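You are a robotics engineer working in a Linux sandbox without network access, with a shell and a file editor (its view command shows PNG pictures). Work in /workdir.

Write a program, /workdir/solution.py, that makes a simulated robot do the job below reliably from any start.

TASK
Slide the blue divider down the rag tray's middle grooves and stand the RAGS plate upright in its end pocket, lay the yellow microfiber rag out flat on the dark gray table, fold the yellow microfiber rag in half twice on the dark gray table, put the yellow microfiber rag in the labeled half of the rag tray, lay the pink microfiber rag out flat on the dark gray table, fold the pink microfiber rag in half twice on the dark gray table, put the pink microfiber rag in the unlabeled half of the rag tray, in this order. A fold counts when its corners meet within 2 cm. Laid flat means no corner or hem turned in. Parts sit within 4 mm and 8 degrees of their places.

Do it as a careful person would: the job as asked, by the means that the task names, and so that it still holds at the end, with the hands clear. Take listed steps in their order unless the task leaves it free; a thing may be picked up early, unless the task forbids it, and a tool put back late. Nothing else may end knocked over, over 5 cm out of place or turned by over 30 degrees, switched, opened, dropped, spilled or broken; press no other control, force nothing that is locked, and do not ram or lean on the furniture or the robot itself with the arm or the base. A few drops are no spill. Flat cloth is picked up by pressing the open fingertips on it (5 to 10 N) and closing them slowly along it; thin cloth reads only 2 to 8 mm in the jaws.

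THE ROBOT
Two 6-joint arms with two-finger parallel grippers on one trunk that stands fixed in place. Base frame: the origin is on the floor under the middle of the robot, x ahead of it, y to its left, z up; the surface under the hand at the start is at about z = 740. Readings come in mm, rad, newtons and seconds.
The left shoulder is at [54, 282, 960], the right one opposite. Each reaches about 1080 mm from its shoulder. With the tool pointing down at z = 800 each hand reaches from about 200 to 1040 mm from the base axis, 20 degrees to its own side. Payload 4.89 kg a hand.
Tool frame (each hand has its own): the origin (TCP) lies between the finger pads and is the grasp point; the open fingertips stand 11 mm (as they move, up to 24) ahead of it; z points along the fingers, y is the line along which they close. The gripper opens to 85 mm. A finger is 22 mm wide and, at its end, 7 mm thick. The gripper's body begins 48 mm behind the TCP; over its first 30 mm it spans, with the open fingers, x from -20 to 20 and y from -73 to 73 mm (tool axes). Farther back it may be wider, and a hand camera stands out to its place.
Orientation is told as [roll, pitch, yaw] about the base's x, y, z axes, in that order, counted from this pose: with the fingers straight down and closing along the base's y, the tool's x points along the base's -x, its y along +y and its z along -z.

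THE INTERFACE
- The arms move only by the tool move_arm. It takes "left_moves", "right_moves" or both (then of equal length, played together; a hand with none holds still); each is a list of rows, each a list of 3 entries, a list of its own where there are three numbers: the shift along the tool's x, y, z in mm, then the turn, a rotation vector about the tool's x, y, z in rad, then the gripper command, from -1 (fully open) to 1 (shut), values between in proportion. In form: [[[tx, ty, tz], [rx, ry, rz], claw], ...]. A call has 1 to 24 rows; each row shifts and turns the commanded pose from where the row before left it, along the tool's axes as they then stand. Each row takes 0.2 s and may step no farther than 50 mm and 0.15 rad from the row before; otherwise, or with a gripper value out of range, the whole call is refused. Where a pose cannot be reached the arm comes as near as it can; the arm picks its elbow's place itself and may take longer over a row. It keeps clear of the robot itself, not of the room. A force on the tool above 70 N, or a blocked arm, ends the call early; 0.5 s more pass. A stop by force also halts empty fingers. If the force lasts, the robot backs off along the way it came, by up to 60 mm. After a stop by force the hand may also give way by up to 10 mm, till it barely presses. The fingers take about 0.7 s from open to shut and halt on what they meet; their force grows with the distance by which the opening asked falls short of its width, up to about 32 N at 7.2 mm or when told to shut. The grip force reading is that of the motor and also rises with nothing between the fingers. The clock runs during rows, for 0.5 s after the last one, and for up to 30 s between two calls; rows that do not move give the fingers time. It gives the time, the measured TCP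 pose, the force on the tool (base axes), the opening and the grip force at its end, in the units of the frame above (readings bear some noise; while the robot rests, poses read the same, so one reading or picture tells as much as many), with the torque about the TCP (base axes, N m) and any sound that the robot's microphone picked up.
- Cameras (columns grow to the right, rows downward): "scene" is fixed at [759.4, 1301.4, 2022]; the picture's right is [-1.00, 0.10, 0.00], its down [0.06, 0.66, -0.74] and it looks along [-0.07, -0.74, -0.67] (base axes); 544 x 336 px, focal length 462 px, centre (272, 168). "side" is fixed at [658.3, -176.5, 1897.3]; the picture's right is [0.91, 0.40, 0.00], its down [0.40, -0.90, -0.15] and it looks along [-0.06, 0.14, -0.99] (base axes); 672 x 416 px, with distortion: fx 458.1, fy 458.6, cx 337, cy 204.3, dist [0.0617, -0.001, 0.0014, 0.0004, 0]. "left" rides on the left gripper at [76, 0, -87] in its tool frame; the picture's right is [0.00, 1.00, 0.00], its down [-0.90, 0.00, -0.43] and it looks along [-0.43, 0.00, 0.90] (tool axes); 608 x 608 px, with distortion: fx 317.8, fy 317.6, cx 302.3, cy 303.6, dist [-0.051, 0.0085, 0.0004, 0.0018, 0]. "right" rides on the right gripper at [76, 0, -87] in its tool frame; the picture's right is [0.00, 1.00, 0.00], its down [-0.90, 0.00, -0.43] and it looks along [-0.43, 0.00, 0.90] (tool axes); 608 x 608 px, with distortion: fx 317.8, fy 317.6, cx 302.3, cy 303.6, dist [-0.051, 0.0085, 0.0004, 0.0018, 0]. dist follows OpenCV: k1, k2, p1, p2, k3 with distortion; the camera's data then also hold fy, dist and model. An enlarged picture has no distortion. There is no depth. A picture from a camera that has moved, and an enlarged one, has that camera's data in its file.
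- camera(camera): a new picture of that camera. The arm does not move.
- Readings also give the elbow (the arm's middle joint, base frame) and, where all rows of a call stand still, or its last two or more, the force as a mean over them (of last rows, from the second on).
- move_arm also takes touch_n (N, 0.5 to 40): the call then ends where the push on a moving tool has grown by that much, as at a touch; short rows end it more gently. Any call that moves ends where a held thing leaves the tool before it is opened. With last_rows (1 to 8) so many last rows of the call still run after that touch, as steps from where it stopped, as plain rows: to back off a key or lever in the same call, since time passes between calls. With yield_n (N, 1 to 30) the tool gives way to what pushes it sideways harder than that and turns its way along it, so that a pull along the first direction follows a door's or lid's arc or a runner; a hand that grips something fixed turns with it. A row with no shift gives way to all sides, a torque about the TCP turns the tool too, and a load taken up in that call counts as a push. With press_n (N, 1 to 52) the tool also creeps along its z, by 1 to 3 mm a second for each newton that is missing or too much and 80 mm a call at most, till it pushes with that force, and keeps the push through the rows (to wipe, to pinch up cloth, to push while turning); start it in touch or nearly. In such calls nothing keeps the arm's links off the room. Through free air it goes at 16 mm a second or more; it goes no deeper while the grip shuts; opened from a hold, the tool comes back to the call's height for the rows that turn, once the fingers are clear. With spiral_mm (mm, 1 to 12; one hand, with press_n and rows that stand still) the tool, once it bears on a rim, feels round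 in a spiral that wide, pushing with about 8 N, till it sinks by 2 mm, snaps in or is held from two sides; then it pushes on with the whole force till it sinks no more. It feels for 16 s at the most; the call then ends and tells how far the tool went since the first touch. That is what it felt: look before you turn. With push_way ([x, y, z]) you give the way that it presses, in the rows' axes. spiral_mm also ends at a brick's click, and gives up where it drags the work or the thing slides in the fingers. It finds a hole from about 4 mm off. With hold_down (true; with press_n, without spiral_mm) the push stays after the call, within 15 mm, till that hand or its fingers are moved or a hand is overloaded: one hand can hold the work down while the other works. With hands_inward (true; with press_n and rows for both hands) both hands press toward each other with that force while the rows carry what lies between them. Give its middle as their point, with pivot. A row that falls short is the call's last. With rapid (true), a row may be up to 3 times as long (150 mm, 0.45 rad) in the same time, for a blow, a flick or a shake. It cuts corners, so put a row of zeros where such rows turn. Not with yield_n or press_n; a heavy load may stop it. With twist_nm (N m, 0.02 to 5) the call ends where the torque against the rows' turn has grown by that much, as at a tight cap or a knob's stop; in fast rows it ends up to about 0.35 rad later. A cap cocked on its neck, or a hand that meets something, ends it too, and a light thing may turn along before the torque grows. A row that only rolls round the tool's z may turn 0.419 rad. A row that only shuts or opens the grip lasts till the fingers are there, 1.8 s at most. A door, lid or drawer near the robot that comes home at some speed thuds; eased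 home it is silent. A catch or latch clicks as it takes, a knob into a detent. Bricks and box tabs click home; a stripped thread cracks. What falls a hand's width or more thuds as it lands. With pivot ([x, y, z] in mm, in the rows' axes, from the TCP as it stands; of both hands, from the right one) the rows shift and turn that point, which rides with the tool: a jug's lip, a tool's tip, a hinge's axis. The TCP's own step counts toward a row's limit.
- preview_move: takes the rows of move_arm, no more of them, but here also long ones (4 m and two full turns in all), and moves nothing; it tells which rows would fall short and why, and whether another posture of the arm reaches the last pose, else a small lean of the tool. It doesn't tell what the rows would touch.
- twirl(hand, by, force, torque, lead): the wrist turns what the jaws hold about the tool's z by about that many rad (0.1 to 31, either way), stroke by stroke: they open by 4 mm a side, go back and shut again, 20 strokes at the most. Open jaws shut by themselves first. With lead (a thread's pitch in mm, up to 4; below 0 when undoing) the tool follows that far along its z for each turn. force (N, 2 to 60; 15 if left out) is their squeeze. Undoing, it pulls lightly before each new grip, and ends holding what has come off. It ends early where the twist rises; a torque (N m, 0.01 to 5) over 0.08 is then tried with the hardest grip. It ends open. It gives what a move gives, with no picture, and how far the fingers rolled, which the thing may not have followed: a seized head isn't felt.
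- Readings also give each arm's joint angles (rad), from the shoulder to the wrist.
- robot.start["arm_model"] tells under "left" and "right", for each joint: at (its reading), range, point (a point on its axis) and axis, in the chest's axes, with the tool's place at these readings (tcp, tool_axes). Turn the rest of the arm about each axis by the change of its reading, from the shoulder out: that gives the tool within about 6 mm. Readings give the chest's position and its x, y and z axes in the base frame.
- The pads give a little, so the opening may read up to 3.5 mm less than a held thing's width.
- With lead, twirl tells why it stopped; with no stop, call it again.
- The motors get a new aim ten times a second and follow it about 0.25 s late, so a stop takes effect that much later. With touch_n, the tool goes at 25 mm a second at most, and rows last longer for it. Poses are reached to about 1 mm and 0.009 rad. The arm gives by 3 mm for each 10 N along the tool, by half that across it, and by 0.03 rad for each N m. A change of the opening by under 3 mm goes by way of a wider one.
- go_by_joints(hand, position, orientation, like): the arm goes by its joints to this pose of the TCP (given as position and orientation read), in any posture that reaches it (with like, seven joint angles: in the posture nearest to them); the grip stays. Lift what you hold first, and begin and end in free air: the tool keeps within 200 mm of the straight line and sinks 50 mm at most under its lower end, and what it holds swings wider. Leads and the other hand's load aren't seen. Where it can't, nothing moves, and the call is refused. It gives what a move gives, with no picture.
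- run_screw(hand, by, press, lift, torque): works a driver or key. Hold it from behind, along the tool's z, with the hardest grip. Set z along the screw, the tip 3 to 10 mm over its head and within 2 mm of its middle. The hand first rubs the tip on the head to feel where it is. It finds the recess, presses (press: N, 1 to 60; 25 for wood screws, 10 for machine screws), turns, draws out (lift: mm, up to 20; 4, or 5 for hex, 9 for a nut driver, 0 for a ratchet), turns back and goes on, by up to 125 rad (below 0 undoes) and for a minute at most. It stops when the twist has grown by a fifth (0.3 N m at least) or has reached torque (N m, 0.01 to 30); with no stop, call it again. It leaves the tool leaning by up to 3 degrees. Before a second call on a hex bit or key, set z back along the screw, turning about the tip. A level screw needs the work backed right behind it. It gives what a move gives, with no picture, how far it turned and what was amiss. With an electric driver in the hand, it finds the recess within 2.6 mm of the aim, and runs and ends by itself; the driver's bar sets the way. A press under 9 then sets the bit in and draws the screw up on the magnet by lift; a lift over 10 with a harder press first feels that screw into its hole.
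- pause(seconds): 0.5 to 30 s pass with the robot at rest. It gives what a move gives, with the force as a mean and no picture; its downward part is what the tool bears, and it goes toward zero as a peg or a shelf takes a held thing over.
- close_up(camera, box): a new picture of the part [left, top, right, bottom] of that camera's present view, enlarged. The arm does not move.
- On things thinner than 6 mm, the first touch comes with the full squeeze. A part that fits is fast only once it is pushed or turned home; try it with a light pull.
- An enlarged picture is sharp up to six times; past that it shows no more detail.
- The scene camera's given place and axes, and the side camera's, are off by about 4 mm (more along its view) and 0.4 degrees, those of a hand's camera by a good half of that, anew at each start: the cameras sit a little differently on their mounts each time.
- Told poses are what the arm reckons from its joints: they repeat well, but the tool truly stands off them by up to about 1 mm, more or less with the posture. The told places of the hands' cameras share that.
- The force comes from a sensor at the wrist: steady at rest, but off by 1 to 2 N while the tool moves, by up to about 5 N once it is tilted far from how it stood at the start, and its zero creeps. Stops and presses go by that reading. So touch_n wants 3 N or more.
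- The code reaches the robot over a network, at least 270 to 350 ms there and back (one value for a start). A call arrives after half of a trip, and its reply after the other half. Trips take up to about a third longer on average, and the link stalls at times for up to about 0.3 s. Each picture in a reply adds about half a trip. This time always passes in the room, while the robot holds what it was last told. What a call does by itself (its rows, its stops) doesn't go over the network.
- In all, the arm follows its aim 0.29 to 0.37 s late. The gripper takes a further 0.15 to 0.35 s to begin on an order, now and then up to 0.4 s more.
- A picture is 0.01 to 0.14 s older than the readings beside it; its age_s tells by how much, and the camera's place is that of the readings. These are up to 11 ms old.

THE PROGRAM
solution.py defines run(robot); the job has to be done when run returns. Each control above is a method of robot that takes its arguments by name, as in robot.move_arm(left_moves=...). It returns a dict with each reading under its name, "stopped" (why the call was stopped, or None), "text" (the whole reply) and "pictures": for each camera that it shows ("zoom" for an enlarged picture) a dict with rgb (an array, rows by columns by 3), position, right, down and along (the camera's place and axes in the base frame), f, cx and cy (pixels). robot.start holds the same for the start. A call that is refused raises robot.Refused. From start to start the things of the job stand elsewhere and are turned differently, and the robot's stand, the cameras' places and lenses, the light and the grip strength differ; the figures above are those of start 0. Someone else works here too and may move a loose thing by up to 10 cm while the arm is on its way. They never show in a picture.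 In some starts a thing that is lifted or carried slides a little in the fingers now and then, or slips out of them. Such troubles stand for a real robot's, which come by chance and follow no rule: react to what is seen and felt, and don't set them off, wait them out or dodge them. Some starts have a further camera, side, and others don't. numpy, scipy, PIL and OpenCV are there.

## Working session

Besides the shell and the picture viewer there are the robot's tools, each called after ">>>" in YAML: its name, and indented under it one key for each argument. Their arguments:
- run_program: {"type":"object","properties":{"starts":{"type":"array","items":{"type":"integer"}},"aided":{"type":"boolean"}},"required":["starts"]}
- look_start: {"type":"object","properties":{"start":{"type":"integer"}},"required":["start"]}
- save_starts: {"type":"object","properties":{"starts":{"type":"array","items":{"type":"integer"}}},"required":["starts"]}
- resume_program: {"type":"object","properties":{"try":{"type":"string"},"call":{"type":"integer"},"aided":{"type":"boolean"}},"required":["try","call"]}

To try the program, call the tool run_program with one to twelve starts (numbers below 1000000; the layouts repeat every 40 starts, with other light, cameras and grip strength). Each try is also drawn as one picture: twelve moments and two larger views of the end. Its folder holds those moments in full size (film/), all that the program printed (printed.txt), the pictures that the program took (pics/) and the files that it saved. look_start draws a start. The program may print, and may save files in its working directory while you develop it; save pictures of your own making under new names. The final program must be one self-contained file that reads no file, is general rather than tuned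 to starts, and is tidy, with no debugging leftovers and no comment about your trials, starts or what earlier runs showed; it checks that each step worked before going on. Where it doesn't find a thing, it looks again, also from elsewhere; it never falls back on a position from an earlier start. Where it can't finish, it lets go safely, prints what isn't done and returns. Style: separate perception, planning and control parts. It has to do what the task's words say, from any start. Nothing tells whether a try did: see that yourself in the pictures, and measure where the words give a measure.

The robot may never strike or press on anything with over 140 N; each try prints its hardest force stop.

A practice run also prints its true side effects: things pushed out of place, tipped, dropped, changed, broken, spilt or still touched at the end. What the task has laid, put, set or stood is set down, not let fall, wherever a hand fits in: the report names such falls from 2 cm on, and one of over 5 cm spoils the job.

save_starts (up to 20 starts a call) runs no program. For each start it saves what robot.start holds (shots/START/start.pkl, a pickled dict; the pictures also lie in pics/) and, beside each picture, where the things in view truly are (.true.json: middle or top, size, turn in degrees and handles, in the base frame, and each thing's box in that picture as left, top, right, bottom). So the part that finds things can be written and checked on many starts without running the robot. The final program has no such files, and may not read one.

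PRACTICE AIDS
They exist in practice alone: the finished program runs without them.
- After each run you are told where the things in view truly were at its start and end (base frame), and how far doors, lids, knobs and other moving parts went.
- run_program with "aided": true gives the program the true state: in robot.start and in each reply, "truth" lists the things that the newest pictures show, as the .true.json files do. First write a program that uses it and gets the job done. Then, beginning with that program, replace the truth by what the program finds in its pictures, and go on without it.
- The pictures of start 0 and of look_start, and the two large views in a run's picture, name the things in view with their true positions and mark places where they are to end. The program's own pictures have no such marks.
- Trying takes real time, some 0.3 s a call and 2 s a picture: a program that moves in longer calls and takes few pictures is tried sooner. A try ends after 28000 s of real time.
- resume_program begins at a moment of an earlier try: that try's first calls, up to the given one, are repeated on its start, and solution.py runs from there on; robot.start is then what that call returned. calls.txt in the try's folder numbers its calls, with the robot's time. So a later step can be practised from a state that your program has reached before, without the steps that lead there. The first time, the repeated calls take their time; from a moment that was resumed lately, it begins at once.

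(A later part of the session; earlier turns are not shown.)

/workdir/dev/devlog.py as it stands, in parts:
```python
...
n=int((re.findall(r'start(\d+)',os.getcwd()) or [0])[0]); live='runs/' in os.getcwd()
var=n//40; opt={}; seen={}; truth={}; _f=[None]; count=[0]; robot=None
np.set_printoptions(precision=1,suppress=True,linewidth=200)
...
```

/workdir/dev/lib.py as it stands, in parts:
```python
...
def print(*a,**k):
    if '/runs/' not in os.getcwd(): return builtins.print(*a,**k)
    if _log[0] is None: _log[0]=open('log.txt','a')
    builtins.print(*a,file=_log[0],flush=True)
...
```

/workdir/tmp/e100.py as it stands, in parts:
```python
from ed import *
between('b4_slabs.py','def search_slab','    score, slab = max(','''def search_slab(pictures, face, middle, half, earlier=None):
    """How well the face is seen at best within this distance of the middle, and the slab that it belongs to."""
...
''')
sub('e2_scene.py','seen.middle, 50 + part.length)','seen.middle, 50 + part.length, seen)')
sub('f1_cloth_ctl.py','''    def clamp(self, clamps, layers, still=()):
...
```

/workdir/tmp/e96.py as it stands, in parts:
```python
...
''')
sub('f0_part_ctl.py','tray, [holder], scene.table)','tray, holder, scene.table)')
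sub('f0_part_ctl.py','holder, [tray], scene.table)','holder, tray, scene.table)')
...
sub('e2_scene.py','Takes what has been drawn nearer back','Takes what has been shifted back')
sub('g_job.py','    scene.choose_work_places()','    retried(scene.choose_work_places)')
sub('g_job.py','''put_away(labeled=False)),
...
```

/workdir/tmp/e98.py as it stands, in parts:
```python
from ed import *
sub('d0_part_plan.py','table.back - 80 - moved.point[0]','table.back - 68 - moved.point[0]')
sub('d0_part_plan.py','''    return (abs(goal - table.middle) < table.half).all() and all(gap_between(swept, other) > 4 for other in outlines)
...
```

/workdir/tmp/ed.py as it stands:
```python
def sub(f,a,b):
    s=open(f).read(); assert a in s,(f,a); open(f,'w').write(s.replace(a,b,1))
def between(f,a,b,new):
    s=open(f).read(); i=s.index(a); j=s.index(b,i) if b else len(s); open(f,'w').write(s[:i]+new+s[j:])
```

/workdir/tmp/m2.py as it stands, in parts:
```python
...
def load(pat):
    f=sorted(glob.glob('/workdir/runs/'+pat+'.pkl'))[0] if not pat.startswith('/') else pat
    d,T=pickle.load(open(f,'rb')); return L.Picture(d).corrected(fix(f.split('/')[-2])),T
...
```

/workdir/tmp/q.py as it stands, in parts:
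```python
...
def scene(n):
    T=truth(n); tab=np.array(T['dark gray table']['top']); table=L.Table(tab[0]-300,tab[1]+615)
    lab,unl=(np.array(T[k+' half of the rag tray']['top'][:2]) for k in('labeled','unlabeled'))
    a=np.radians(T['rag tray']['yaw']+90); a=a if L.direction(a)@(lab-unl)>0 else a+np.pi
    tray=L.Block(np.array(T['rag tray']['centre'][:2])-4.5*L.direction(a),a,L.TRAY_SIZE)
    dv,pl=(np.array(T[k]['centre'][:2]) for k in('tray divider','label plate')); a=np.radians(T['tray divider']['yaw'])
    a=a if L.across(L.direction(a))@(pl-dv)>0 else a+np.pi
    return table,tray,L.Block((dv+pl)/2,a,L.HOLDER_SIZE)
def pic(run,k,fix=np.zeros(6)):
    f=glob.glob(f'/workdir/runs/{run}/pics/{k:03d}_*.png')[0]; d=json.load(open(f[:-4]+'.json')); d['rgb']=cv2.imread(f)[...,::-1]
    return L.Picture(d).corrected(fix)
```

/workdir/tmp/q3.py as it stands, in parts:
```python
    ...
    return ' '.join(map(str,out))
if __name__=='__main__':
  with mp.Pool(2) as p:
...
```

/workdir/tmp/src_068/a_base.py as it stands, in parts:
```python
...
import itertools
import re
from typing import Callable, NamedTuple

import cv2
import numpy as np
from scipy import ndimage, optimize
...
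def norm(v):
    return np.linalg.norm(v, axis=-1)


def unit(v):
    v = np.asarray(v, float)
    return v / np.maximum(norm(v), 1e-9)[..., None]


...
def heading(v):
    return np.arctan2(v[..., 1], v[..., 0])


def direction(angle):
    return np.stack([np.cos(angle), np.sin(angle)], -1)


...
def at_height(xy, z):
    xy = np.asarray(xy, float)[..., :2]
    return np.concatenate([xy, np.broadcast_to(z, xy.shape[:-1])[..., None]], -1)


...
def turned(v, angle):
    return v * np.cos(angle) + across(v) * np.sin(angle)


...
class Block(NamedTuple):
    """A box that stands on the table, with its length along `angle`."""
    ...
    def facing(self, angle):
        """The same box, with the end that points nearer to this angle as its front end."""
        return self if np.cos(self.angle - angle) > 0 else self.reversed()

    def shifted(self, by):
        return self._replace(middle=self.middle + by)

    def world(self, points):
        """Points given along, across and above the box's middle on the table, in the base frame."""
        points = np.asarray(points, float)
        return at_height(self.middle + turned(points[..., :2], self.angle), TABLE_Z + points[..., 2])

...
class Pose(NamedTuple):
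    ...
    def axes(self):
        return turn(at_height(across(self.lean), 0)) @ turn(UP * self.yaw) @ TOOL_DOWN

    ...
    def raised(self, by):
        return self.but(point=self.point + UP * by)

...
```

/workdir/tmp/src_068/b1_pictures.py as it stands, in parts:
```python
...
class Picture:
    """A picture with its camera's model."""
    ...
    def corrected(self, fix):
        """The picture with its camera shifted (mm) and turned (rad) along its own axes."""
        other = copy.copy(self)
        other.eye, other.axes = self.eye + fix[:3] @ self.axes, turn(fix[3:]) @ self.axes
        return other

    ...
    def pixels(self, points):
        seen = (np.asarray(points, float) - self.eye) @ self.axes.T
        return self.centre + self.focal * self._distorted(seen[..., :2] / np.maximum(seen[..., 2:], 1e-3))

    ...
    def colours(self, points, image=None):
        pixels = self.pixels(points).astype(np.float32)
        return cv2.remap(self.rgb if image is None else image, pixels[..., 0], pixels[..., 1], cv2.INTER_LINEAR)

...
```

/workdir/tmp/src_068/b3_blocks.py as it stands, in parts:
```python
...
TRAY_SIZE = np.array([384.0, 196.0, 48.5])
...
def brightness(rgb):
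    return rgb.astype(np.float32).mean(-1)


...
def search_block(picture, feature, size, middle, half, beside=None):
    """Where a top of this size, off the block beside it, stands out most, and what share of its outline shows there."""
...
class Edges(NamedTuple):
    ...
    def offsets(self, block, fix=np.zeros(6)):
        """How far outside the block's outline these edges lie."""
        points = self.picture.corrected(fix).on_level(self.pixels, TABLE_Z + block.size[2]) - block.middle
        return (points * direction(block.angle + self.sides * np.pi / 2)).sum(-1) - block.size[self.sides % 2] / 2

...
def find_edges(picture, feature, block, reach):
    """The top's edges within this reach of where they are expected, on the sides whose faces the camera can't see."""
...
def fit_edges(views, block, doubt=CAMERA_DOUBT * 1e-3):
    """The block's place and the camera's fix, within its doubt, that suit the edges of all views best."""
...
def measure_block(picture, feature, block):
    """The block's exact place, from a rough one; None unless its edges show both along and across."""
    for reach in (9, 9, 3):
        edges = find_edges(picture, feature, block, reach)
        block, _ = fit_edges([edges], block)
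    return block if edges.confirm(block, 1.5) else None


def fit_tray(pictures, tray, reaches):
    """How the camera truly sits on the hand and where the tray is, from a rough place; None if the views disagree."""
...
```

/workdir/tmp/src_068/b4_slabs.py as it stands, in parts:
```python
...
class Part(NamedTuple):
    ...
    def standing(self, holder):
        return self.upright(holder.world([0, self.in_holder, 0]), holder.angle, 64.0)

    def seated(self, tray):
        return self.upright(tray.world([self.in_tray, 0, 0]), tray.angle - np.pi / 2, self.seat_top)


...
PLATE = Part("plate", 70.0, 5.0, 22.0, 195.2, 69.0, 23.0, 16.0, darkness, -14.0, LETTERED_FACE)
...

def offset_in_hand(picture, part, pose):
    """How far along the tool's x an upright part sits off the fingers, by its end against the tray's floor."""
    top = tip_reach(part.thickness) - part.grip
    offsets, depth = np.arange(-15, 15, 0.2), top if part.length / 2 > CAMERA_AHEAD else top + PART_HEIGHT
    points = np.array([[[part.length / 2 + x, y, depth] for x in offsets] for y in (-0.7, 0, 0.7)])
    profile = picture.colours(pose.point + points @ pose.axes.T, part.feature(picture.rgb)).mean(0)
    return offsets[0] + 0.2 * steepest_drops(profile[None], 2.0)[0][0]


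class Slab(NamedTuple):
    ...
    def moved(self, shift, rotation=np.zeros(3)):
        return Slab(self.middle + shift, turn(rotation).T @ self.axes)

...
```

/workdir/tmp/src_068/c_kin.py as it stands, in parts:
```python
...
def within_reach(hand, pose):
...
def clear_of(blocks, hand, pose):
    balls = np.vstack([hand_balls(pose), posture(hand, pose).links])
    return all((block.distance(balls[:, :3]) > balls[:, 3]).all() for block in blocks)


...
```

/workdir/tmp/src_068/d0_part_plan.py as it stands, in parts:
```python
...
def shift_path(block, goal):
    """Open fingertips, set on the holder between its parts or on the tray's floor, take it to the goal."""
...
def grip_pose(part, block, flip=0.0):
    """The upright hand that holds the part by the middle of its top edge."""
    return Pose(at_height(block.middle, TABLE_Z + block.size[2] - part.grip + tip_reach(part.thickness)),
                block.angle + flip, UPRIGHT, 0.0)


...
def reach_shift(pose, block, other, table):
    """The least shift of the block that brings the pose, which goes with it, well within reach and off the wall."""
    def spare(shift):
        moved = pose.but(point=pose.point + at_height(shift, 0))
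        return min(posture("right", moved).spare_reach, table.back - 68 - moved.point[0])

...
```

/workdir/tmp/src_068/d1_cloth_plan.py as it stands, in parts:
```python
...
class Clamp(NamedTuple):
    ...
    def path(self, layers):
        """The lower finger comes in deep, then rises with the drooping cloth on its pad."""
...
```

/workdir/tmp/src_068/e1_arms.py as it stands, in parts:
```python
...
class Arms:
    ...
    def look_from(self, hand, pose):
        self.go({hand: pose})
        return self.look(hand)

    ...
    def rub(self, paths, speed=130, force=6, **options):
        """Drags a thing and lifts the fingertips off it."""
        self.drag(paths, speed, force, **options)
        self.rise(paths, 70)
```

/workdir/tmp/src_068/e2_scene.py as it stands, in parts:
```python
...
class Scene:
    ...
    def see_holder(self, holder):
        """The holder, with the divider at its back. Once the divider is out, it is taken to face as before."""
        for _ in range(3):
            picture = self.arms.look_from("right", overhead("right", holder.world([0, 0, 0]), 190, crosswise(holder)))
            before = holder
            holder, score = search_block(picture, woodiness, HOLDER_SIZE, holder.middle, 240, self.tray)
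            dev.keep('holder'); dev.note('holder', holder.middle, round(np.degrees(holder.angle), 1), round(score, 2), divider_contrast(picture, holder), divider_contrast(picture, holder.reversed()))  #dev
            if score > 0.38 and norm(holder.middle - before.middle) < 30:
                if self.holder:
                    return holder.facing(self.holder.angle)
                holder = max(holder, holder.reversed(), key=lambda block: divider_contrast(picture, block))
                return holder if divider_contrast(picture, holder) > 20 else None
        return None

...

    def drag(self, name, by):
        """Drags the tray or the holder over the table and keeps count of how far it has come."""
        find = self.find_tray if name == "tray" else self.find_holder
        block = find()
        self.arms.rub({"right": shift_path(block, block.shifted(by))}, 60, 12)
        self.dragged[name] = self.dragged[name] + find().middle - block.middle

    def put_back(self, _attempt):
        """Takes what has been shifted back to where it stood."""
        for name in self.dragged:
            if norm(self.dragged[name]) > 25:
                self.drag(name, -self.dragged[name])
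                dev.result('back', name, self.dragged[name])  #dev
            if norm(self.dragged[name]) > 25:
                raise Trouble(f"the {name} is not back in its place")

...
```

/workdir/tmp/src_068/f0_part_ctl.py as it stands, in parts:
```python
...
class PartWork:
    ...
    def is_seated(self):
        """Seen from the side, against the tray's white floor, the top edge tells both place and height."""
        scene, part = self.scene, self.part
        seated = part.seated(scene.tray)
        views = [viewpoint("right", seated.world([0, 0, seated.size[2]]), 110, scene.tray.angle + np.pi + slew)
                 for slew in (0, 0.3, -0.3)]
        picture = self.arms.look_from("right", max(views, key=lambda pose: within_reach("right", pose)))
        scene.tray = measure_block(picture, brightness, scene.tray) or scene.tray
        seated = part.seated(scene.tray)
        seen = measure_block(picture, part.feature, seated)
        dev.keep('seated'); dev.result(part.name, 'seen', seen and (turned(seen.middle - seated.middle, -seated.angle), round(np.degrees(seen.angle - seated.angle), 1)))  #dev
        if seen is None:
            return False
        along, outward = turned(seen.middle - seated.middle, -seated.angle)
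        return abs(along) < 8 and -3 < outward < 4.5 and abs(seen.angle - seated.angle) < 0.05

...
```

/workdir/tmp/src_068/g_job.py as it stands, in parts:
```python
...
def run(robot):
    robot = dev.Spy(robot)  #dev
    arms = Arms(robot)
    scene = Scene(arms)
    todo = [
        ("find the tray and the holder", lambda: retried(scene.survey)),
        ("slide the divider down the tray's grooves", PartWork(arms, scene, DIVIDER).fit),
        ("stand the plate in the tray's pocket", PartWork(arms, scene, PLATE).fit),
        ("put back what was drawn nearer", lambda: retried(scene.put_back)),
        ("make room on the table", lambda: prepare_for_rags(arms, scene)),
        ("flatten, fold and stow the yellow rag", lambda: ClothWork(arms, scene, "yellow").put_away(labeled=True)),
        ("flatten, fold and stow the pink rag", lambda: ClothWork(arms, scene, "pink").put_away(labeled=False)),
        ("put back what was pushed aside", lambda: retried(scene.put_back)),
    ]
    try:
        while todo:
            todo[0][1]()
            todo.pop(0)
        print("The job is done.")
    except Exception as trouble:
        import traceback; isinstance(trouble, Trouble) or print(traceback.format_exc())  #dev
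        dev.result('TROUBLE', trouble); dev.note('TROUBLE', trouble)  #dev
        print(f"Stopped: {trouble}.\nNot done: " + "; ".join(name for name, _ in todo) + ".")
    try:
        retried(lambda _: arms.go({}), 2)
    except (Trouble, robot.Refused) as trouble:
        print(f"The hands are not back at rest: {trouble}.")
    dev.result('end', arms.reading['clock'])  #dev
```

View /workdir/v/a.png

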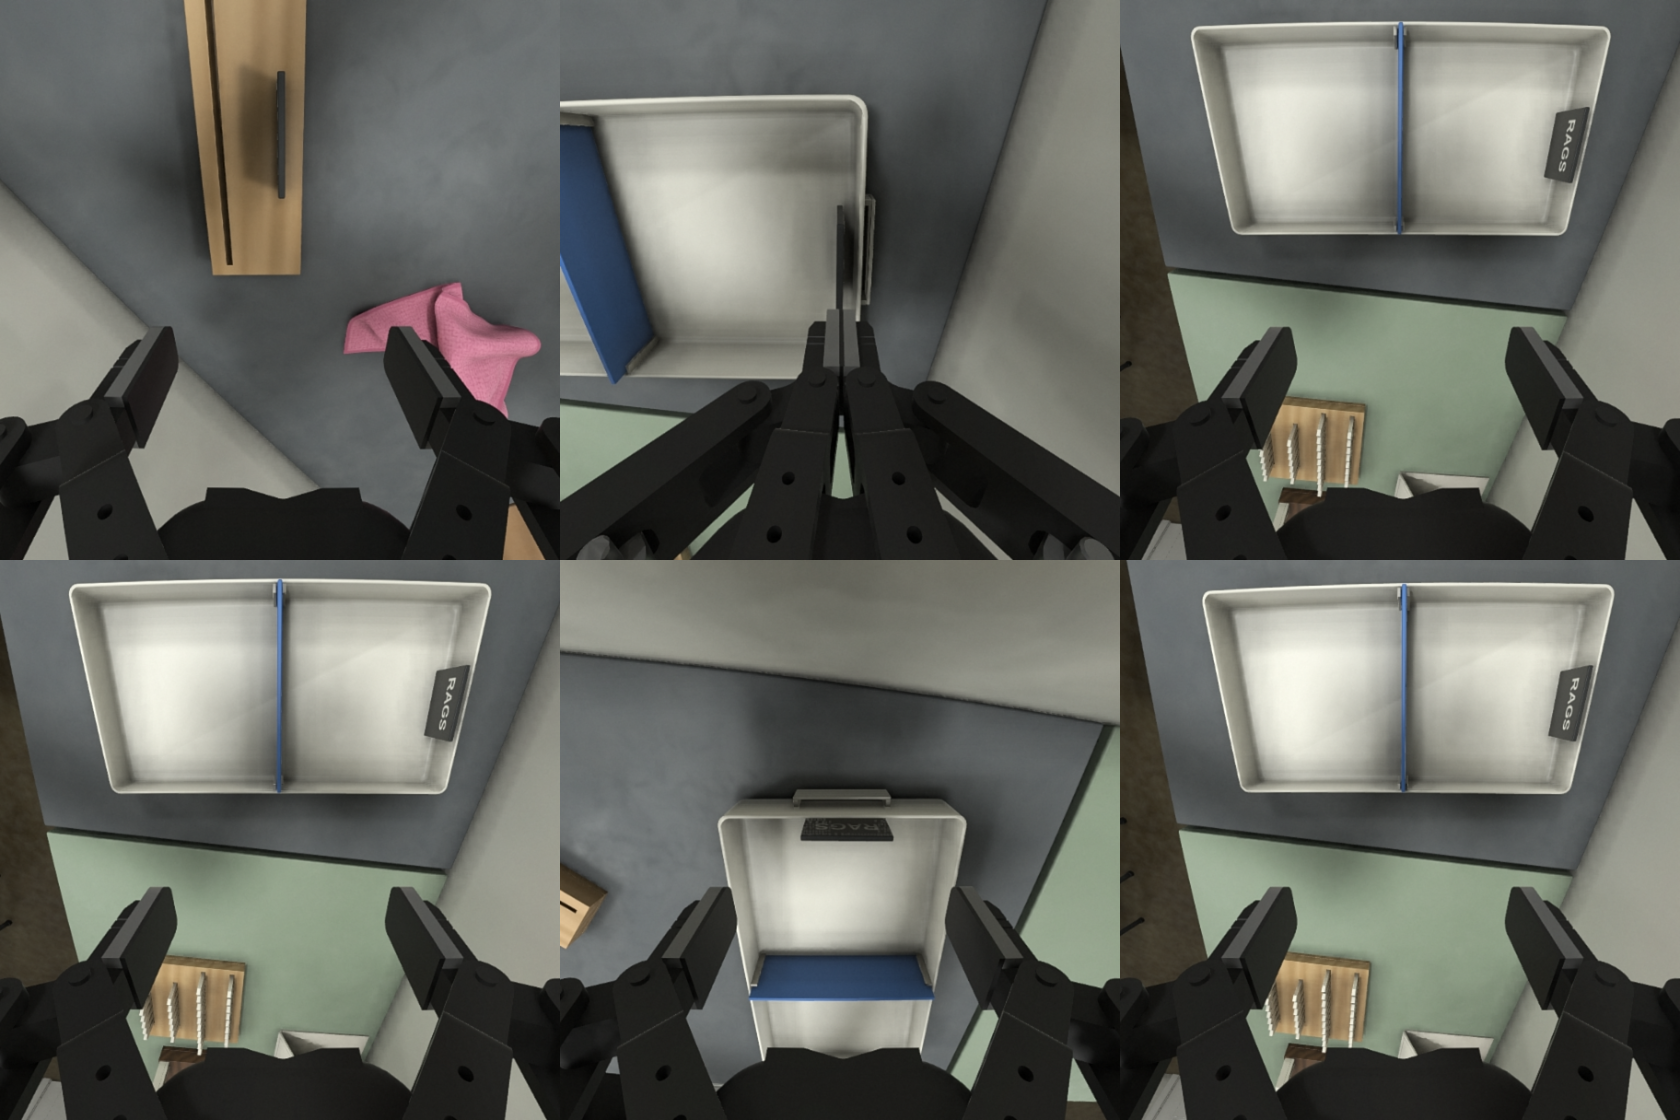

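```bash
cd /workdir; for f in runs/069_start73/pics/0{45,69,79}_right.json; do python3 -c "import json,sys;d=json.load(open('$f'));print('$f',d['position'],d['along'])"; done; head -58 runs/069_start73/calls.txt | awk '{printf "%s:%s:%s ", $1,$2,substr($4,1,1)}'; echo; ls runs/069_start75/pics/*.png | sort -t/ -k4 -n | tail -6; python3 - <<'E'
import cv2,glob,numpy as np,os,json
fs=sorted(glob.glob('/workdir/runs/069_start75/pics/*.png'),key=lambda f:int(os.path.basename(f).split('_')[0]))[-6:]
for f in fs: d=json.load(open(f[:-4]+'.json')); print(f[-14:],d['position'],d['along'],d['right'])
im=[cv2.resize(cv2.imread(f),(500,500)) for f in fs]
cv2.imwrite('/workdir/v/a.png',np.vstack([np.hstack(im[:3]),np.hstack(im[3:])]))
E
```

```text
runs/069_start73/pics/045_right.json [780.6, -466.9, 998.1] [-0.4196, -0.0544, -0.9061]
runs/069_start73/pics/069_right.json [829.8, -376.1, 971.6] [0.058, -0.4245, -0.9036]
runs/069_start73/pics/079_right.json [928.4, -438.3, 1007.5] [-0.3986, -0.0548, -0.9155]
1:1.9:m 2:2.2:c 3:2.8:c 4:7.4:m 5:7.8:c 6:11.4:m 7:11.8:c 8:13.9:m 9:14.4:c 10:18.1:m 11:18.5:c 12:20.5:m 13:20.9:c 14:24.1:m 15:24.6:c 16:25.2:c 17:29.0:m 18:29.4:c 19:32.4:m 20:32.8:c 21:35.3:m 22:38.0:m 23:40.1:m 24:42.4:m 25:45.6:m 26:45.9:c 27:47.5:m 28:50.6:m 29:54.7:m 30:56.0:m 31:61.8:m 32:65.1:m 33:66.5:m 34:71.1:m 35:71.4:c 36:74.1:m 37:74.5:c 38:78.6:m 39:80.1:m 40:82.1:m 41:84.7:m 42:86.0:m 43:87.4:m 44:89.5:m 45:89.8:c 46:95.3:m 47:95.9:c 48:97.9:m 49:100.5:m 50:102.6:m 51:104.8:m 52:109.9:m 53:110.3:c 54:111.6:m 55:113.6:m 56:114.1:c 57:118.5:m 58:121.8:m 
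runs/069_start75/pics/533_right.png
runs/069_start75/pics/538_right.png
runs/069_start75/pics/540_right.png
runs/069_start75/pics/549_right.png
runs/069_start75/pics/551_right.png
runs/069_start75/pics/553_right.png
/533_right.png [700.0, -435.7, 1113.4] [0.1136, -0.4142, -0.9031] [0.9638, 0.2667, -0.0011]
/538_right.png [793.1, -410.2, 1066.6] [0.1147, -0.4111, -0.9044] [0.964, 0.266, 0.0014]
/540_right.png [813.7, -69.4, 995.2] [0.5535, 0.2232, -0.8023] [-0.361, 0.9325, 0.0104]
/549_right.png [813.8, -69.6, 996.0] [0.5584, 0.2254, -0.7983] [-0.3628, 0.9319, 0.0093]
/551_right.png [815.7, -69.4, 995.9] [0.5586, 0.2253, -0.7983] [-0.3626, 0.9319, 0.0093]
/553_right.png [814.5, -69.3, 996.2] [0.5586, 0.2252, -0.7982] [-0.3625, 0.9319, 0.0091]
```

View /workdir/v/a.png

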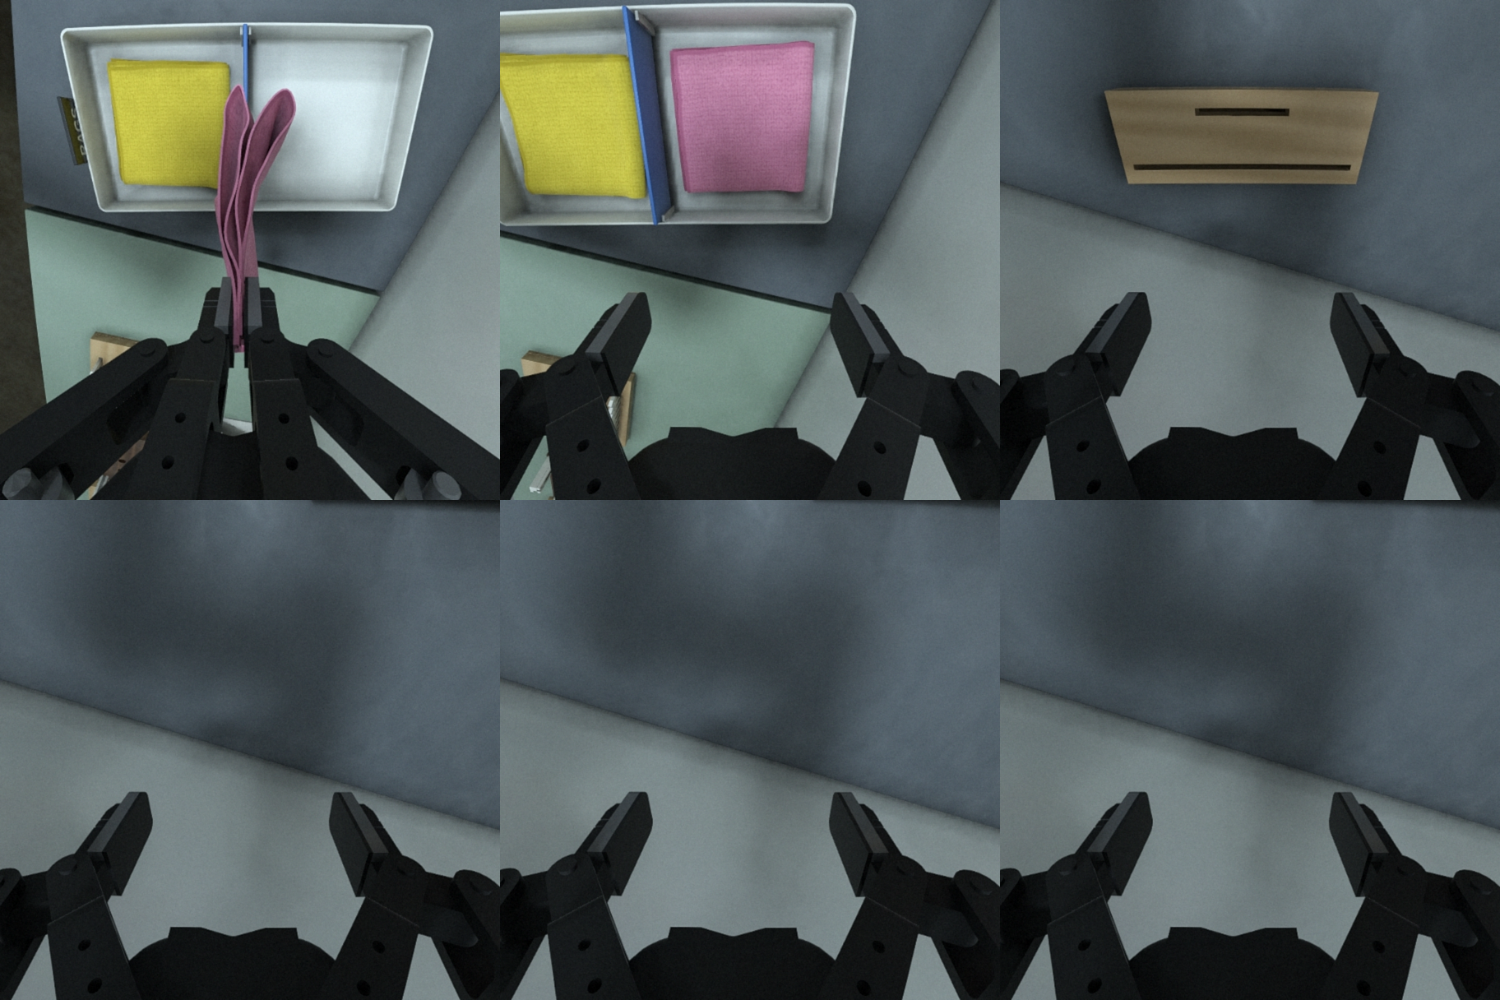

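```bash
cd /workdir; python3 - <<'E'
import glob,json,os
for r in ('069_start72','067_start32','069_start73','067_start33'):
    out=[]
    for f in sorted(glob.glob(f'/workdir/runs/{r}/pics/*_right.json'),key=lambda f:int(os.path.basename(f).split('_')[0])):
        d=json.load(open(f))
        if d['position'][0]>880: out.append((os.path.basename(f)[:3],d['position'],d['along']))
    print(r,out[:5])
E
cat > tmp/e101.py <<'E'
from ed import *
between('e2_scene.py','    def drag(self, name, by):','    def put_back','''    def drag(self, name, by):
        """Drags the tray or the holder over the table and keeps count of how far it has come."""
        find = self.find_tray if name == "tray" else self.find_holder
        block = find()
        goal = block.shifted(by)
        self.arms.rub({"right": shift_path(block, goal)}, 60, 12)
        setattr(self, name, goal)
        self.dragged[name] += by
        self.dragged[name] += find().middle - goal.middle

''')
sub('e2_scene.py','''            if score > 0.38 and norm(holder.middle - before.middle) < 30:
''','''            if score < 0.25:
                break
            if score > 0.38 and norm(holder.middle - before.middle) < 30:
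''')
sub('g_job.py','''    try:
        while todo:''','''    if dev.opt.get('parts'): todo = todo[:4]  #dev
    try:
        while todo:''')
E
cd src; PYTHONPATH=../tmp python3 ../tmp/e101.py; cd ..; grep -h "^holder" runs/0[56]*/log.txt | awk '{print $(NF-2)}' | sort -n | head -12 | tr '\n' ' '; sed -i "s/^var=n\/\/40; opt={}/var=n\/\/40; opt={'parts':1}/" dev/devlog.py; python3 build.py; : > tmp/results.txt
```

```text
069_start72 [('065', [927.8, -269.9, 1006.9], [-0.394, -0.0948, -0.9142])]
067_start32 [('065', [927.7, -270.3, 1006.6], [-0.3981, -0.0995, -0.9119])]
069_start73 [('079', [928.4, -438.3, 1007.5], [-0.3986, -0.0548, -0.9155])]
067_start33 []
0.45 0.45 0.48 0.5 0.51 0.51 0.51 0.53 0.53 0.54 0.54 0.54 2504 lines
```

>>> run_program:
  starts: [73]

```text
start 73: the program ran to its end; ended at 307 s after 134 calls; force stops 0; side effects: none; picture: runs/070_start73/film.png
truly, at the start (base frame, mm): rag tray middle [711.0, -475.0, 765.0], turned 97.0 degrees; tray divider middle [766.0, -113.0, 775.0], turned -124.0 degrees; label plate middle [730.0, -89.0, 775.0], turned -124.0 degrees; yellow microfiber rag middle [470.0, 260.0, 760.0], its own corners [[477.0, 335.0, 741.0], [434.0, 242.0, 748.0], [440.0, 135.0, 742.0], [529.0, 313.0, 742.0]], 29% lying open; dark gray table top [650.0, -55.0, 740.0], turned -90.0 degrees; labeled half of the rag tray top [802.0, -465.0, 743.0], turned 97.0 degrees; pink microfiber rag middle [704.0, 204.0, 765.0], its own corners [[719.0, 310.0, 741.0], [695.0, 214.0, 741.0], [793.0, 125.0, 741.0], [634.0, 190.0, 741.0]], 24% lying open; unlabeled half of the rag tray top [611.0, -487.0, 743.0], turned 97.0 degrees; divider holder middle [748.0, -101.0, 754.0], turned -124.0 degrees
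truly, at the end (base frame, mm): rag tray middle [705.0, -475.0, 765.0], turned 98.0 degrees; tray divider middle [701.0, -475.0, 773.0], turned -82.0 degrees; label plate middle [895.0, -448.0, 781.0], turned 98.0 degrees; yellow microfiber rag middle [470.0, 260.0, 760.0], its own corners [[477.0, 335.0, 741.0], [434.0, 242.0, 748.0], [440.0, 135.0, 742.0], [529.0, 313.0, 742.0]], 29% lying open; dark gray table top [650.0, -55.0, 740.0], turned -90.0 degrees; labeled half of the rag tray top [796.0, -462.0, 743.0], turned 98.0 degrees; pink microfiber rag middle [704.0, 204.0, 765.0], its own corners [[719.0, 310.0, 741.0], [695.0, 214.0, 741.0], [793.0, 125.0, 741.0], [634.0, 190.0, 741.0]], 24% lying open; unlabeled half of the rag tray top [606.0, -488.0, 743.0], turned 98.0 degrees
The job is done.
```

```bash
cd /workdir; sed -i "s/opt={'parts':1}/opt={}/" dev/devlog.py; cut -d' ' -f2- tmp/results.txt | tr '\n' ';'; echo; grep -n -E "TOP|RETRY|slab|nearer" runs/070_start73/log.txt | cut -c1-110 | tr '\n' ';'; echo; grep -n -B3 "seated" runs/070_start73/log.txt | cut -c1-170; cat > tmp/q12.py <<'E'
from q import *
import pickle
def cover(p,tray):
    s=L.PLATE.seated(tray)
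    pts=[[[u,2.5,z] for u in np.linspace(-30,30,31)] for z in np.arange(57,68.5,0.5)]+[[[u,v,69] for u in np.linspace(-30,30,31)] for v in (1,0,-1)]
    rim=tray.world([[[190.5,v,50] for v in (-75,-68,-60,-52,52,60,68,75)]])
    r=np.median(L.brightness(p.colours(rim)))
    return np.median(L.brightness(p.colours(s.world(pts))),axis=1)/r
def go(name,p):
    tray,sc=L.search_block(p,L.brightness,L.TRAY_SIZE,p.eye[:2],420)
    tray=tray.facing(L.heading(-p.axes[2,:2])); 
    f=L.fit_tray([p],tray,(40,15,6))
    if not f: print(name,'nofit'); return
    tray=f[1]; c=cover(p.corrected(f[0]),tray); print(name,round(c.max(),2),c[::3])
go('73',pic('069_start73',79)); go('72',pic('069_start72',65))
for f in sorted(glob.glob('/workdir/runs/064*/*seated.pkl'))[:0]: pass
E
cd tmp; python3 q12.py
```

```text
divider short 2.0;divider seen (array([-0.1,  0.7]), np.float64(0.2));RETRY install stopped in row 20 (right hand): the held thing left the tool; the commanded pose is now the measured one;plate seen None;pinch 3.4 [-0.  0. 10.] 58.0 14.6;anew -1.2 None;righted [-0.3 -0.7 -0.2];plate short 4.3;plate seen (array([-2.4,  0.9]), np.float64(0.2));back tray [-1.1 -0.2];end 306.5;
14:TOP 73 01_holder;16:nearer None None;18:TOP 73 02_see_divider;23:TOP 73 03_gripped;27:TOP 73 04_hover;36:TOP 73 05_seated;37:nearer [-50.   2.] None;45:nearer None None;47:TOP 73 06_see_plate;52:TOP 73 07_gripped;56:RETRY install stopped in row 20 (right hand): the held thing left the tool; the commanded pose is now the m;59:TOP 73 08_seated;60:nearer None None;62:TOP 73 09_see_plate;65:TOP 73 10_holder;67:nearer None None;69:TOP 73 11_see_plate;72:TOP 73 12_holder;74:nearer None None;76:TOP 73 13_see_plate;79:TOP 73 14_search_plate;80:slab 0.98 [ 809.2 -446.8  750.8] [-0.1 -0.6 10. ];83:TOP 73 15_close_plate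;84:slab 0.98 [ 809.  -446.8  748.2] [-0.1 -0.  10. ];91:TOP 73 16_search_plate;92:slab 0.64 [ 729.3 -563.2  797.7] [-3.  -8.3  4.6];94:TOP 73 17_search_plate;95:slab 0.98 [ 774.2 -447.4  749.7] [-0.1 -0.1 10. ];98:TOP 73 18_close_plate;99:slab 0.98 [ 774.6 -447.5  748. ] [-0.1  0.1 10. ];115:TOP 73 19_edge_plate;117:TOP 73 20_edged_plate;126:TOP 73 21_anew_plate;128:TOP 73 22_hover;134:TOP 73 23_righted;141:TOP 73 24_seated;
33-[61.3 #31] let_go:1984 n=10 r [707, -476, 800] F[-0.1, 0.1, -0.2] w23.2
34-[62.7 #32] let_go:1985 n=2 r [707, -476, 849] F[-0.2, -0.6, -0.1] w23.2
35-[67.2 #33] look_from:1625 n=17 l [480, 430, 1000] F[-0.1, -0.1, 0.0] w85.3 r [706, -476, 911] F[0.2, -0.2, -0.4] w85.3
36:TOP 73 05_seated
--
56-RETRY install stopped in row 20 (right hand): the held thing left the tool; the commanded pose is now the measured one
57-[112.5 #52] look_from:1625 n=5 l [480, 430, 1000] F[-0.6, -0.1, 0.2] w85.3 r [671, -548, 1030] F[0.6, 0.4, -0.5] w85.3
58-[117.1 #54] look_from:1625 n=7 l [480, 430, 1000] F[0.0, -0.2, 0.3] w85.3 r [855, -447, 917] F[-8.4, 0.8, -0.8] w85.3
59:TOP 73 08_seated
--
138-[278.6 #120] let_go:1984 n=10 r [853, -447, 815] F[0.4, -0.5, 0.2] w24.4
139-[280.1 #121] let_go:1985 n=2 r [853, -447, 865] F[0.7, -0.6, -0.3] w24.4
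140-[282.5 #122] look_from:1625 n=7 l [480, 430, 1000] F[0.2, -0.1, 0.2] w85.3 r [853, -448, 920] F[-2.2, 1.5, -0.3] w85.3
141:TOP 73 24_seated
73 nofit
72 nofit
```

```bash
cd /workdir; cat > tmp/e102.py <<'E'
from ed import *
sub('d0_part_plan.py','table.back - 68 - moved.point[0]','table.back - 95 - moved.point[0]')
sub('b4_slabs.py','def offset_in_hand','''def rim_showing(picture, tray):
    """Seen from outside the pocket: the lightest streak where the seated plate would hide the rim, as a share of the rim's light."""
    streaks = [(PLATE.thickness / 2, z) for z in np.arange(58, PLATE.seat_top, 0.5)] + [(0, PLATE.seat_top)]
    points = PLATE.seated(tray).world([[[along, *streak] for along in np.linspace(-28, 28, 29)] for streak in streaks])
    rim = tray.world([[[along, side * aside, TRAY_SIZE[2]] for side in (1, -1) for aside in (52, 60, 68)]
                      for along in TRAY_SIZE[0] / 2 - np.arange(0.5, 3, 0.5)])
    on_plate, on_rim = (np.median(brightness(picture.colours(where)), axis=1).max() for where in (points, rim))
    return on_plate / on_rim


def offset_in_hand''')
sub('f0_part_ctl.py','''for slew in (0, 0.3, -0.3)]
        picture = self.arms.look_from("right", max(views, key=lambda pose: within_reach("right", pose)))
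''','''for slew in (0, 0.3, -0.3, 0.6, -0.6)]
        view = max(views, key=lambda pose: (within_reach("right", pose), clear_of([scene.table.wall], "right", pose)))
        picture = self.arms.look_from("right", view)
''')
sub('f0_part_ctl.py','''        if seen is None:
            return False
''','''        if seen is None or (part is PLATE and rim_showing(picture, scene.tray) > 0.7):
            return False
''')
E
cd src; PYTHONPATH=../tmp python3 ../tmp/e102.py; cd ../tmp; cat > q12.py <<'E'
from q import *
import pickle, multiprocessing as mp
def go(job):
    name,p=job
    p=L.Picture(pickle.load(open(p,'rb'))[0]) if isinstance(p,str) else pic(*p)
    tool=p.axes[2]*0.903-p.axes[1]*0.43; way=L.unit(-(p.axes[2]-tool*(p.axes[2]@tool))[:2])
    top=p.eye+tool*197-L.at_height(way*76,0)
    best=None
    for s in (0,0.3,-0.3):
        a=L.heading(way)+s; t=L.Block(top[:2]-L.direction(a)*195.2,a,L.TRAY_SIZE)
        best=L.measure_block(p,L.brightness,t)
        if best: break
    if not best: return name,None
    seen=L.measure_block(p,L.darkness,L.PLATE.seated(best))
    return name,round(float(L.rim_showing(p,best)),2),bool(seen)
if __name__=='__main__':
    jobs=[('73bad',('069_start73',79)),('72',('069_start72',65))]
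    for d in sorted(glob.glob('/workdir/runs/0[567]*')):
        fs=sorted(glob.glob(d+'/*.pkl'),key=lambda f:int(os.path.basename(f).split('_')[0]))
        jobs+=[(d[-11:].replace('start',''),g) for f,g in zip(fs,fs[1:]) if 'righted' in f and 'seated' in g]
    with mp.Pool(2) as p: R=p.map(go,jobs)
    print(R[:2],len(R),sum(r[1] is None for r in R)); print(sorted([r for r in R if r[1] is not None],key=lambda r:-r[1])[:14])
E
time python3 q12.py; cat > q13.py <<'E'
from q3 import *
for n in [*range(30,40),*range(20)]:
    table,tray,holder=sc(n); out=[]
    for part in (L.DIVIDER,L.PLATE):
        for pose,b,o in ((L.grip_pose(part,part.seated(tray)).raised(50),tray,holder),(L.grip_pose(part,part.standing(holder)).raised(30),holder,tray)):
            if table.back-pose.point[0]<125:
                try: s=L.reach_shift(pose,b,o,table); out.append('-' if s is None else s.round())
                except L.Trouble as e: out.append('NOROOM')
                out.append((part.name,b is tray,'wall%d'%(table.back-pose.point[0])))
    if out: print(n,out)
E
python3 q13.py; grep -h -A1 "truly, at the start" -r /workdir/runs/053*/printed.txt | head -1 | cut -c1-100
```

```text
[('73bad', None), ('72', None)] 37 37
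[]
32 [array([-30.,  -5.]), ('plate', True, 'wall91')]
33 [array([-70.,   3.]), ('plate', True, 'wall50')]
1 ['-', ('divider', False, 'wall122')]
4 ['-', ('plate', True, 'wall122')]
17 [array([-89.,  16.]), ('plate', True, 'wall86')]
real	0m6.841s
user	0m11.553s
sys	0m0.161s
```

```bash
cd /workdir/tmp; python3 - <<'E'
s=open('q12.py').read()
i=s.index("    best=None"); j=s.index("    seen=")
s=s[:i]+'''    import re
    d='/workdir/runs/070_start73' if name=='73bad' else os.path.dirname(job[1])
    x=np.array(re.findall(r'-?\\d+\\.\\d*',[l for l in open(d+'/log.txt') if l.startswith('fix')][-1]),float); x[3:]=np.radians(x[3:]/10)
    a=L.heading(way); best=L.Block(top[:2]-L.direction(a)*195.2,a,L.TRAY_SIZE); p=p.corrected(x)
'''+s[j:]
s=s.replace(",('72',('069_start72',65))","")
open('q12.py','w').write(s)
E
python3 q12.py
```

```text
[('73bad', 0.69, True), ('50_243', 0.71, True)] 36 0
[('50_243', 0.71, True), ('73bad', 0.69, True), ('52_243', 0.67, True), ('51_163', 0.64, True), ('053_29', 0.62, True), ('064_69', 0.54, True), ('63_255', 0.53, True), ('053_25', 0.49, True), ('51_202', 0.45, True), ('064_68', 0.43, True), ('053_28', 0.39, True), ('064_62', 0.36, True), ('52_241', 0.33, True), ('65_107', 0.32, True)]
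```

```bash
cd /workdir/tmp; python3 - <<'E'
s=open('q12.py').read()
s=s.replace("return name,round(float(L.rim_showing(p,best)),2),bool(seen)","""S=L.PLATE.seated(best); im=p.rgb.copy(); c=p.pixels(S.world([0,0,60])).astype(int)
    im=cv2.resize(im[c[1]-40:c[1]+40,c[0]-110:c[0]+110],None,fx=3,fy=3,interpolation=cv2.INTER_CUBIC)
    for q in [S.world([u,v,z]) for u in (-28,28) for v,z in ((2.5,58),(2.5,69),(-2.5,69))]+[best.world([190.5,v,50]) for v in (-60,60)]:
        cv2.circle(im,tuple(((p.pixels(q)-c+[110,40]+0.5)*3).astype(int).tolist()),2,(255,0,0),-1)
    cv2.putText(im,name,(4,20),0,0.7,(0,255,0),2)
    return name,round(float(L.rim_showing(p,best)),2),bool(seen),im""")
s=s[:s.index("    print(R[:2]")]+"""    R.sort(key=lambda r:-r[1]); ims=[r[3][...,::-1] for r in R[:7]+R[-1:]]
    cv2.imwrite('/workdir/v/a.png',np.vstack([np.hstack(ims[i:i+2]) for i in range(0,8,2)]))
"""
open('q14.py','w').write(s)
E
python3 q14.py
```

```text
(no output)
```

View /workdir/v/a.png

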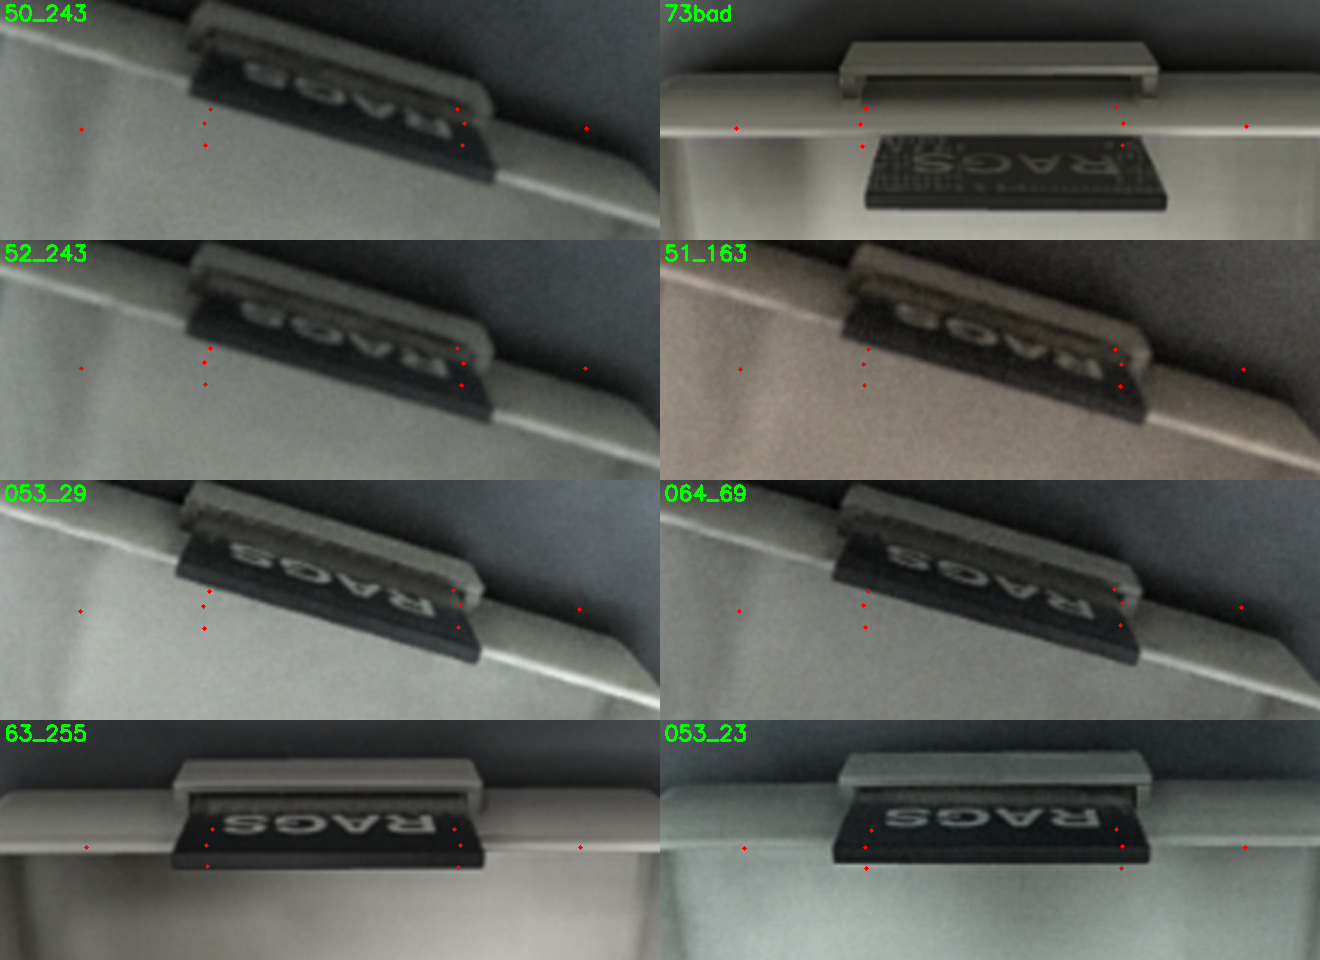

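```bash
cd /workdir/tmp; cat > q15.py <<'E'
from q import *
import re
x=np.array(re.findall(r'-?\d+\.\d*',[l for l in open('/workdir/runs/070_start73/log.txt') if l.startswith('fix')][-1]),float); x[3:]=np.radians(x[3:]/10)
p=pic('069_start73',76,x); t,sc=L.search_block(p,L.brightness,L.TRAY_SIZE,np.array([660,-475.]),320)
tray=L.fit_tray([p],t.facing(0.12),(40,15,6))[1]; print(tray)
p=pic('069_start73',79,x); t2=L.measure_block(p,L.brightness,tray); print('re-measured',t2)
for T in (tray,t2 or tray):
    s=L.PLATE.seated(T); seen=L.measure_block(p,L.darkness,s); print(seen and (L.turned(seen.middle-s.middle,-s.angle),seen.angle-s.angle), L.rim_showing(p,T))
    for reach in (9,9,3):
        e=L.find_edges(p,L.darkness,s,reach); print('  ',[(k,(e.sides==k).sum(),np.median(e.offsets(L.PLATE.seated(T))[e.sides==k]).round(1)) for k in set(e.sides)]); s,_=L.fit_edges([e],s)
E
python3 q15.py
```

```text
Block(middle=array([ 662.99, -472.9 ]), angle=np.float64(0.1184700388003627), size=array([384. , 196. ,  48.5]))
re-measured None
(array([-3.19, -0.44]), np.float64(-0.007624288337459761)) 0.6738072
   [(np.int64(0), np.int64(50), np.float64(-3.6)), (np.int64(2), np.int64(43), np.float64(-8.7)), (np.int64(3), np.int64(49), np.float64(0.3))]
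   [(np.int64(0), np.int64(50), np.float64(-3.2)), (np.int64(3), np.int64(50), np.float64(0.4))]
   [(np.int64(0), np.int64(50), np.float64(-3.2)), (np.int64(3), np.int64(43), np.float64(0.5))]
(array([-3.19, -0.44]), np.float64(-0.007624288337459761)) 0.6738072
   [(np.int64(0), np.int64(50), np.float64(-3.6)), (np.int64(2), np.int64(43), np.float64(-8.7)), (np.int64(3), np.int64(49), np.float64(0.3))]
   [(np.int64(0), np.int64(50), np.float64(-3.2)), (np.int64(3), np.int64(50), np.float64(0.4))]
   [(np.int64(0), np.int64(50), np.float64(-3.2)), (np.int64(3), np.int64(43), np.float64(0.5))]
```

```bash
cd /workdir; cat > tmp/e103.py <<'E'
from ed import *
between('b4_slabs.py','def rim_showing','def offset_in_hand','''def top_lightness(picture, plate):
    """How light the upright plate's top is, as a share of the tray beside it. The bare rim makes an edge too."""
    def light(alongs):
        points = [[[side * along, aside, plate.size[2]] for along in alongs for side in (1, -1)] for aside in (0, 1, 2, 3)]
        return np.median(brightness(picture.colours(plate.world(points))))

    return light(range(0, 28, 2)) / light(range(48, 70, 2))


''')
sub('f0_part_ctl.py','rim_showing(picture, scene.tray) > 0.7','top_lightness(picture, seen) > 0.65')
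E
cd src; PYTHONPATH=../tmp python3 ../tmp/e103.py; cd ../tmp; python3 - <<'E'
s=open('q12.py').read()
i=s.index("    a=L.heading(way); best"); j=s.index("if __name__")
s=s[:i]+'''    p=p.corrected(x); c=[]
    for sl in (0,0.3,-0.3):
        a=L.heading(way)+sl; S=L.PLATE.seated(L.Block(top[:2]-L.direction(a)*195.2,a,L.TRAY_SIZE)); seen=L.measure_block(p,L.darkness,S)
        if seen and abs(seen.angle-S.angle)<0.05: return name,round(float(L.top_lightness(p,seen)),2),sl
    return name,None
'''+s[j:]
open('q12.py','w').write(s)
E
python3 q12.py; sed -i 's/, L.rim_showing(p,T))/, L.top_lightness(p,seen))/' q15.py; python3 q15.py | sed -n 3p
```

```text
[('73bad', 0.78, 0.3), ('50_243', 0.23, -0.3)] 36 0
[('73bad', 0.78, 0.3), ('064_68', 0.29, 0), ('053_28', 0.28, 0), ('51_176', 0.26, 0), ('053_26', 0.26, 0), ('064_65', 0.26, 0), ('064_66', 0.25, 0), ('51_202', 0.24, 0), ('52_243', 0.24, -0.3), ('053_29', 0.24, -0.3), ('064_62', 0.24, 0), ('064_63', 0.24, 0), ('064_64', 0.24, 0), ('50_243', 0.23, -0.3)]
(array([-3.19, -0.44]), np.float64(-0.007624288337459761)) 0.31170666
```

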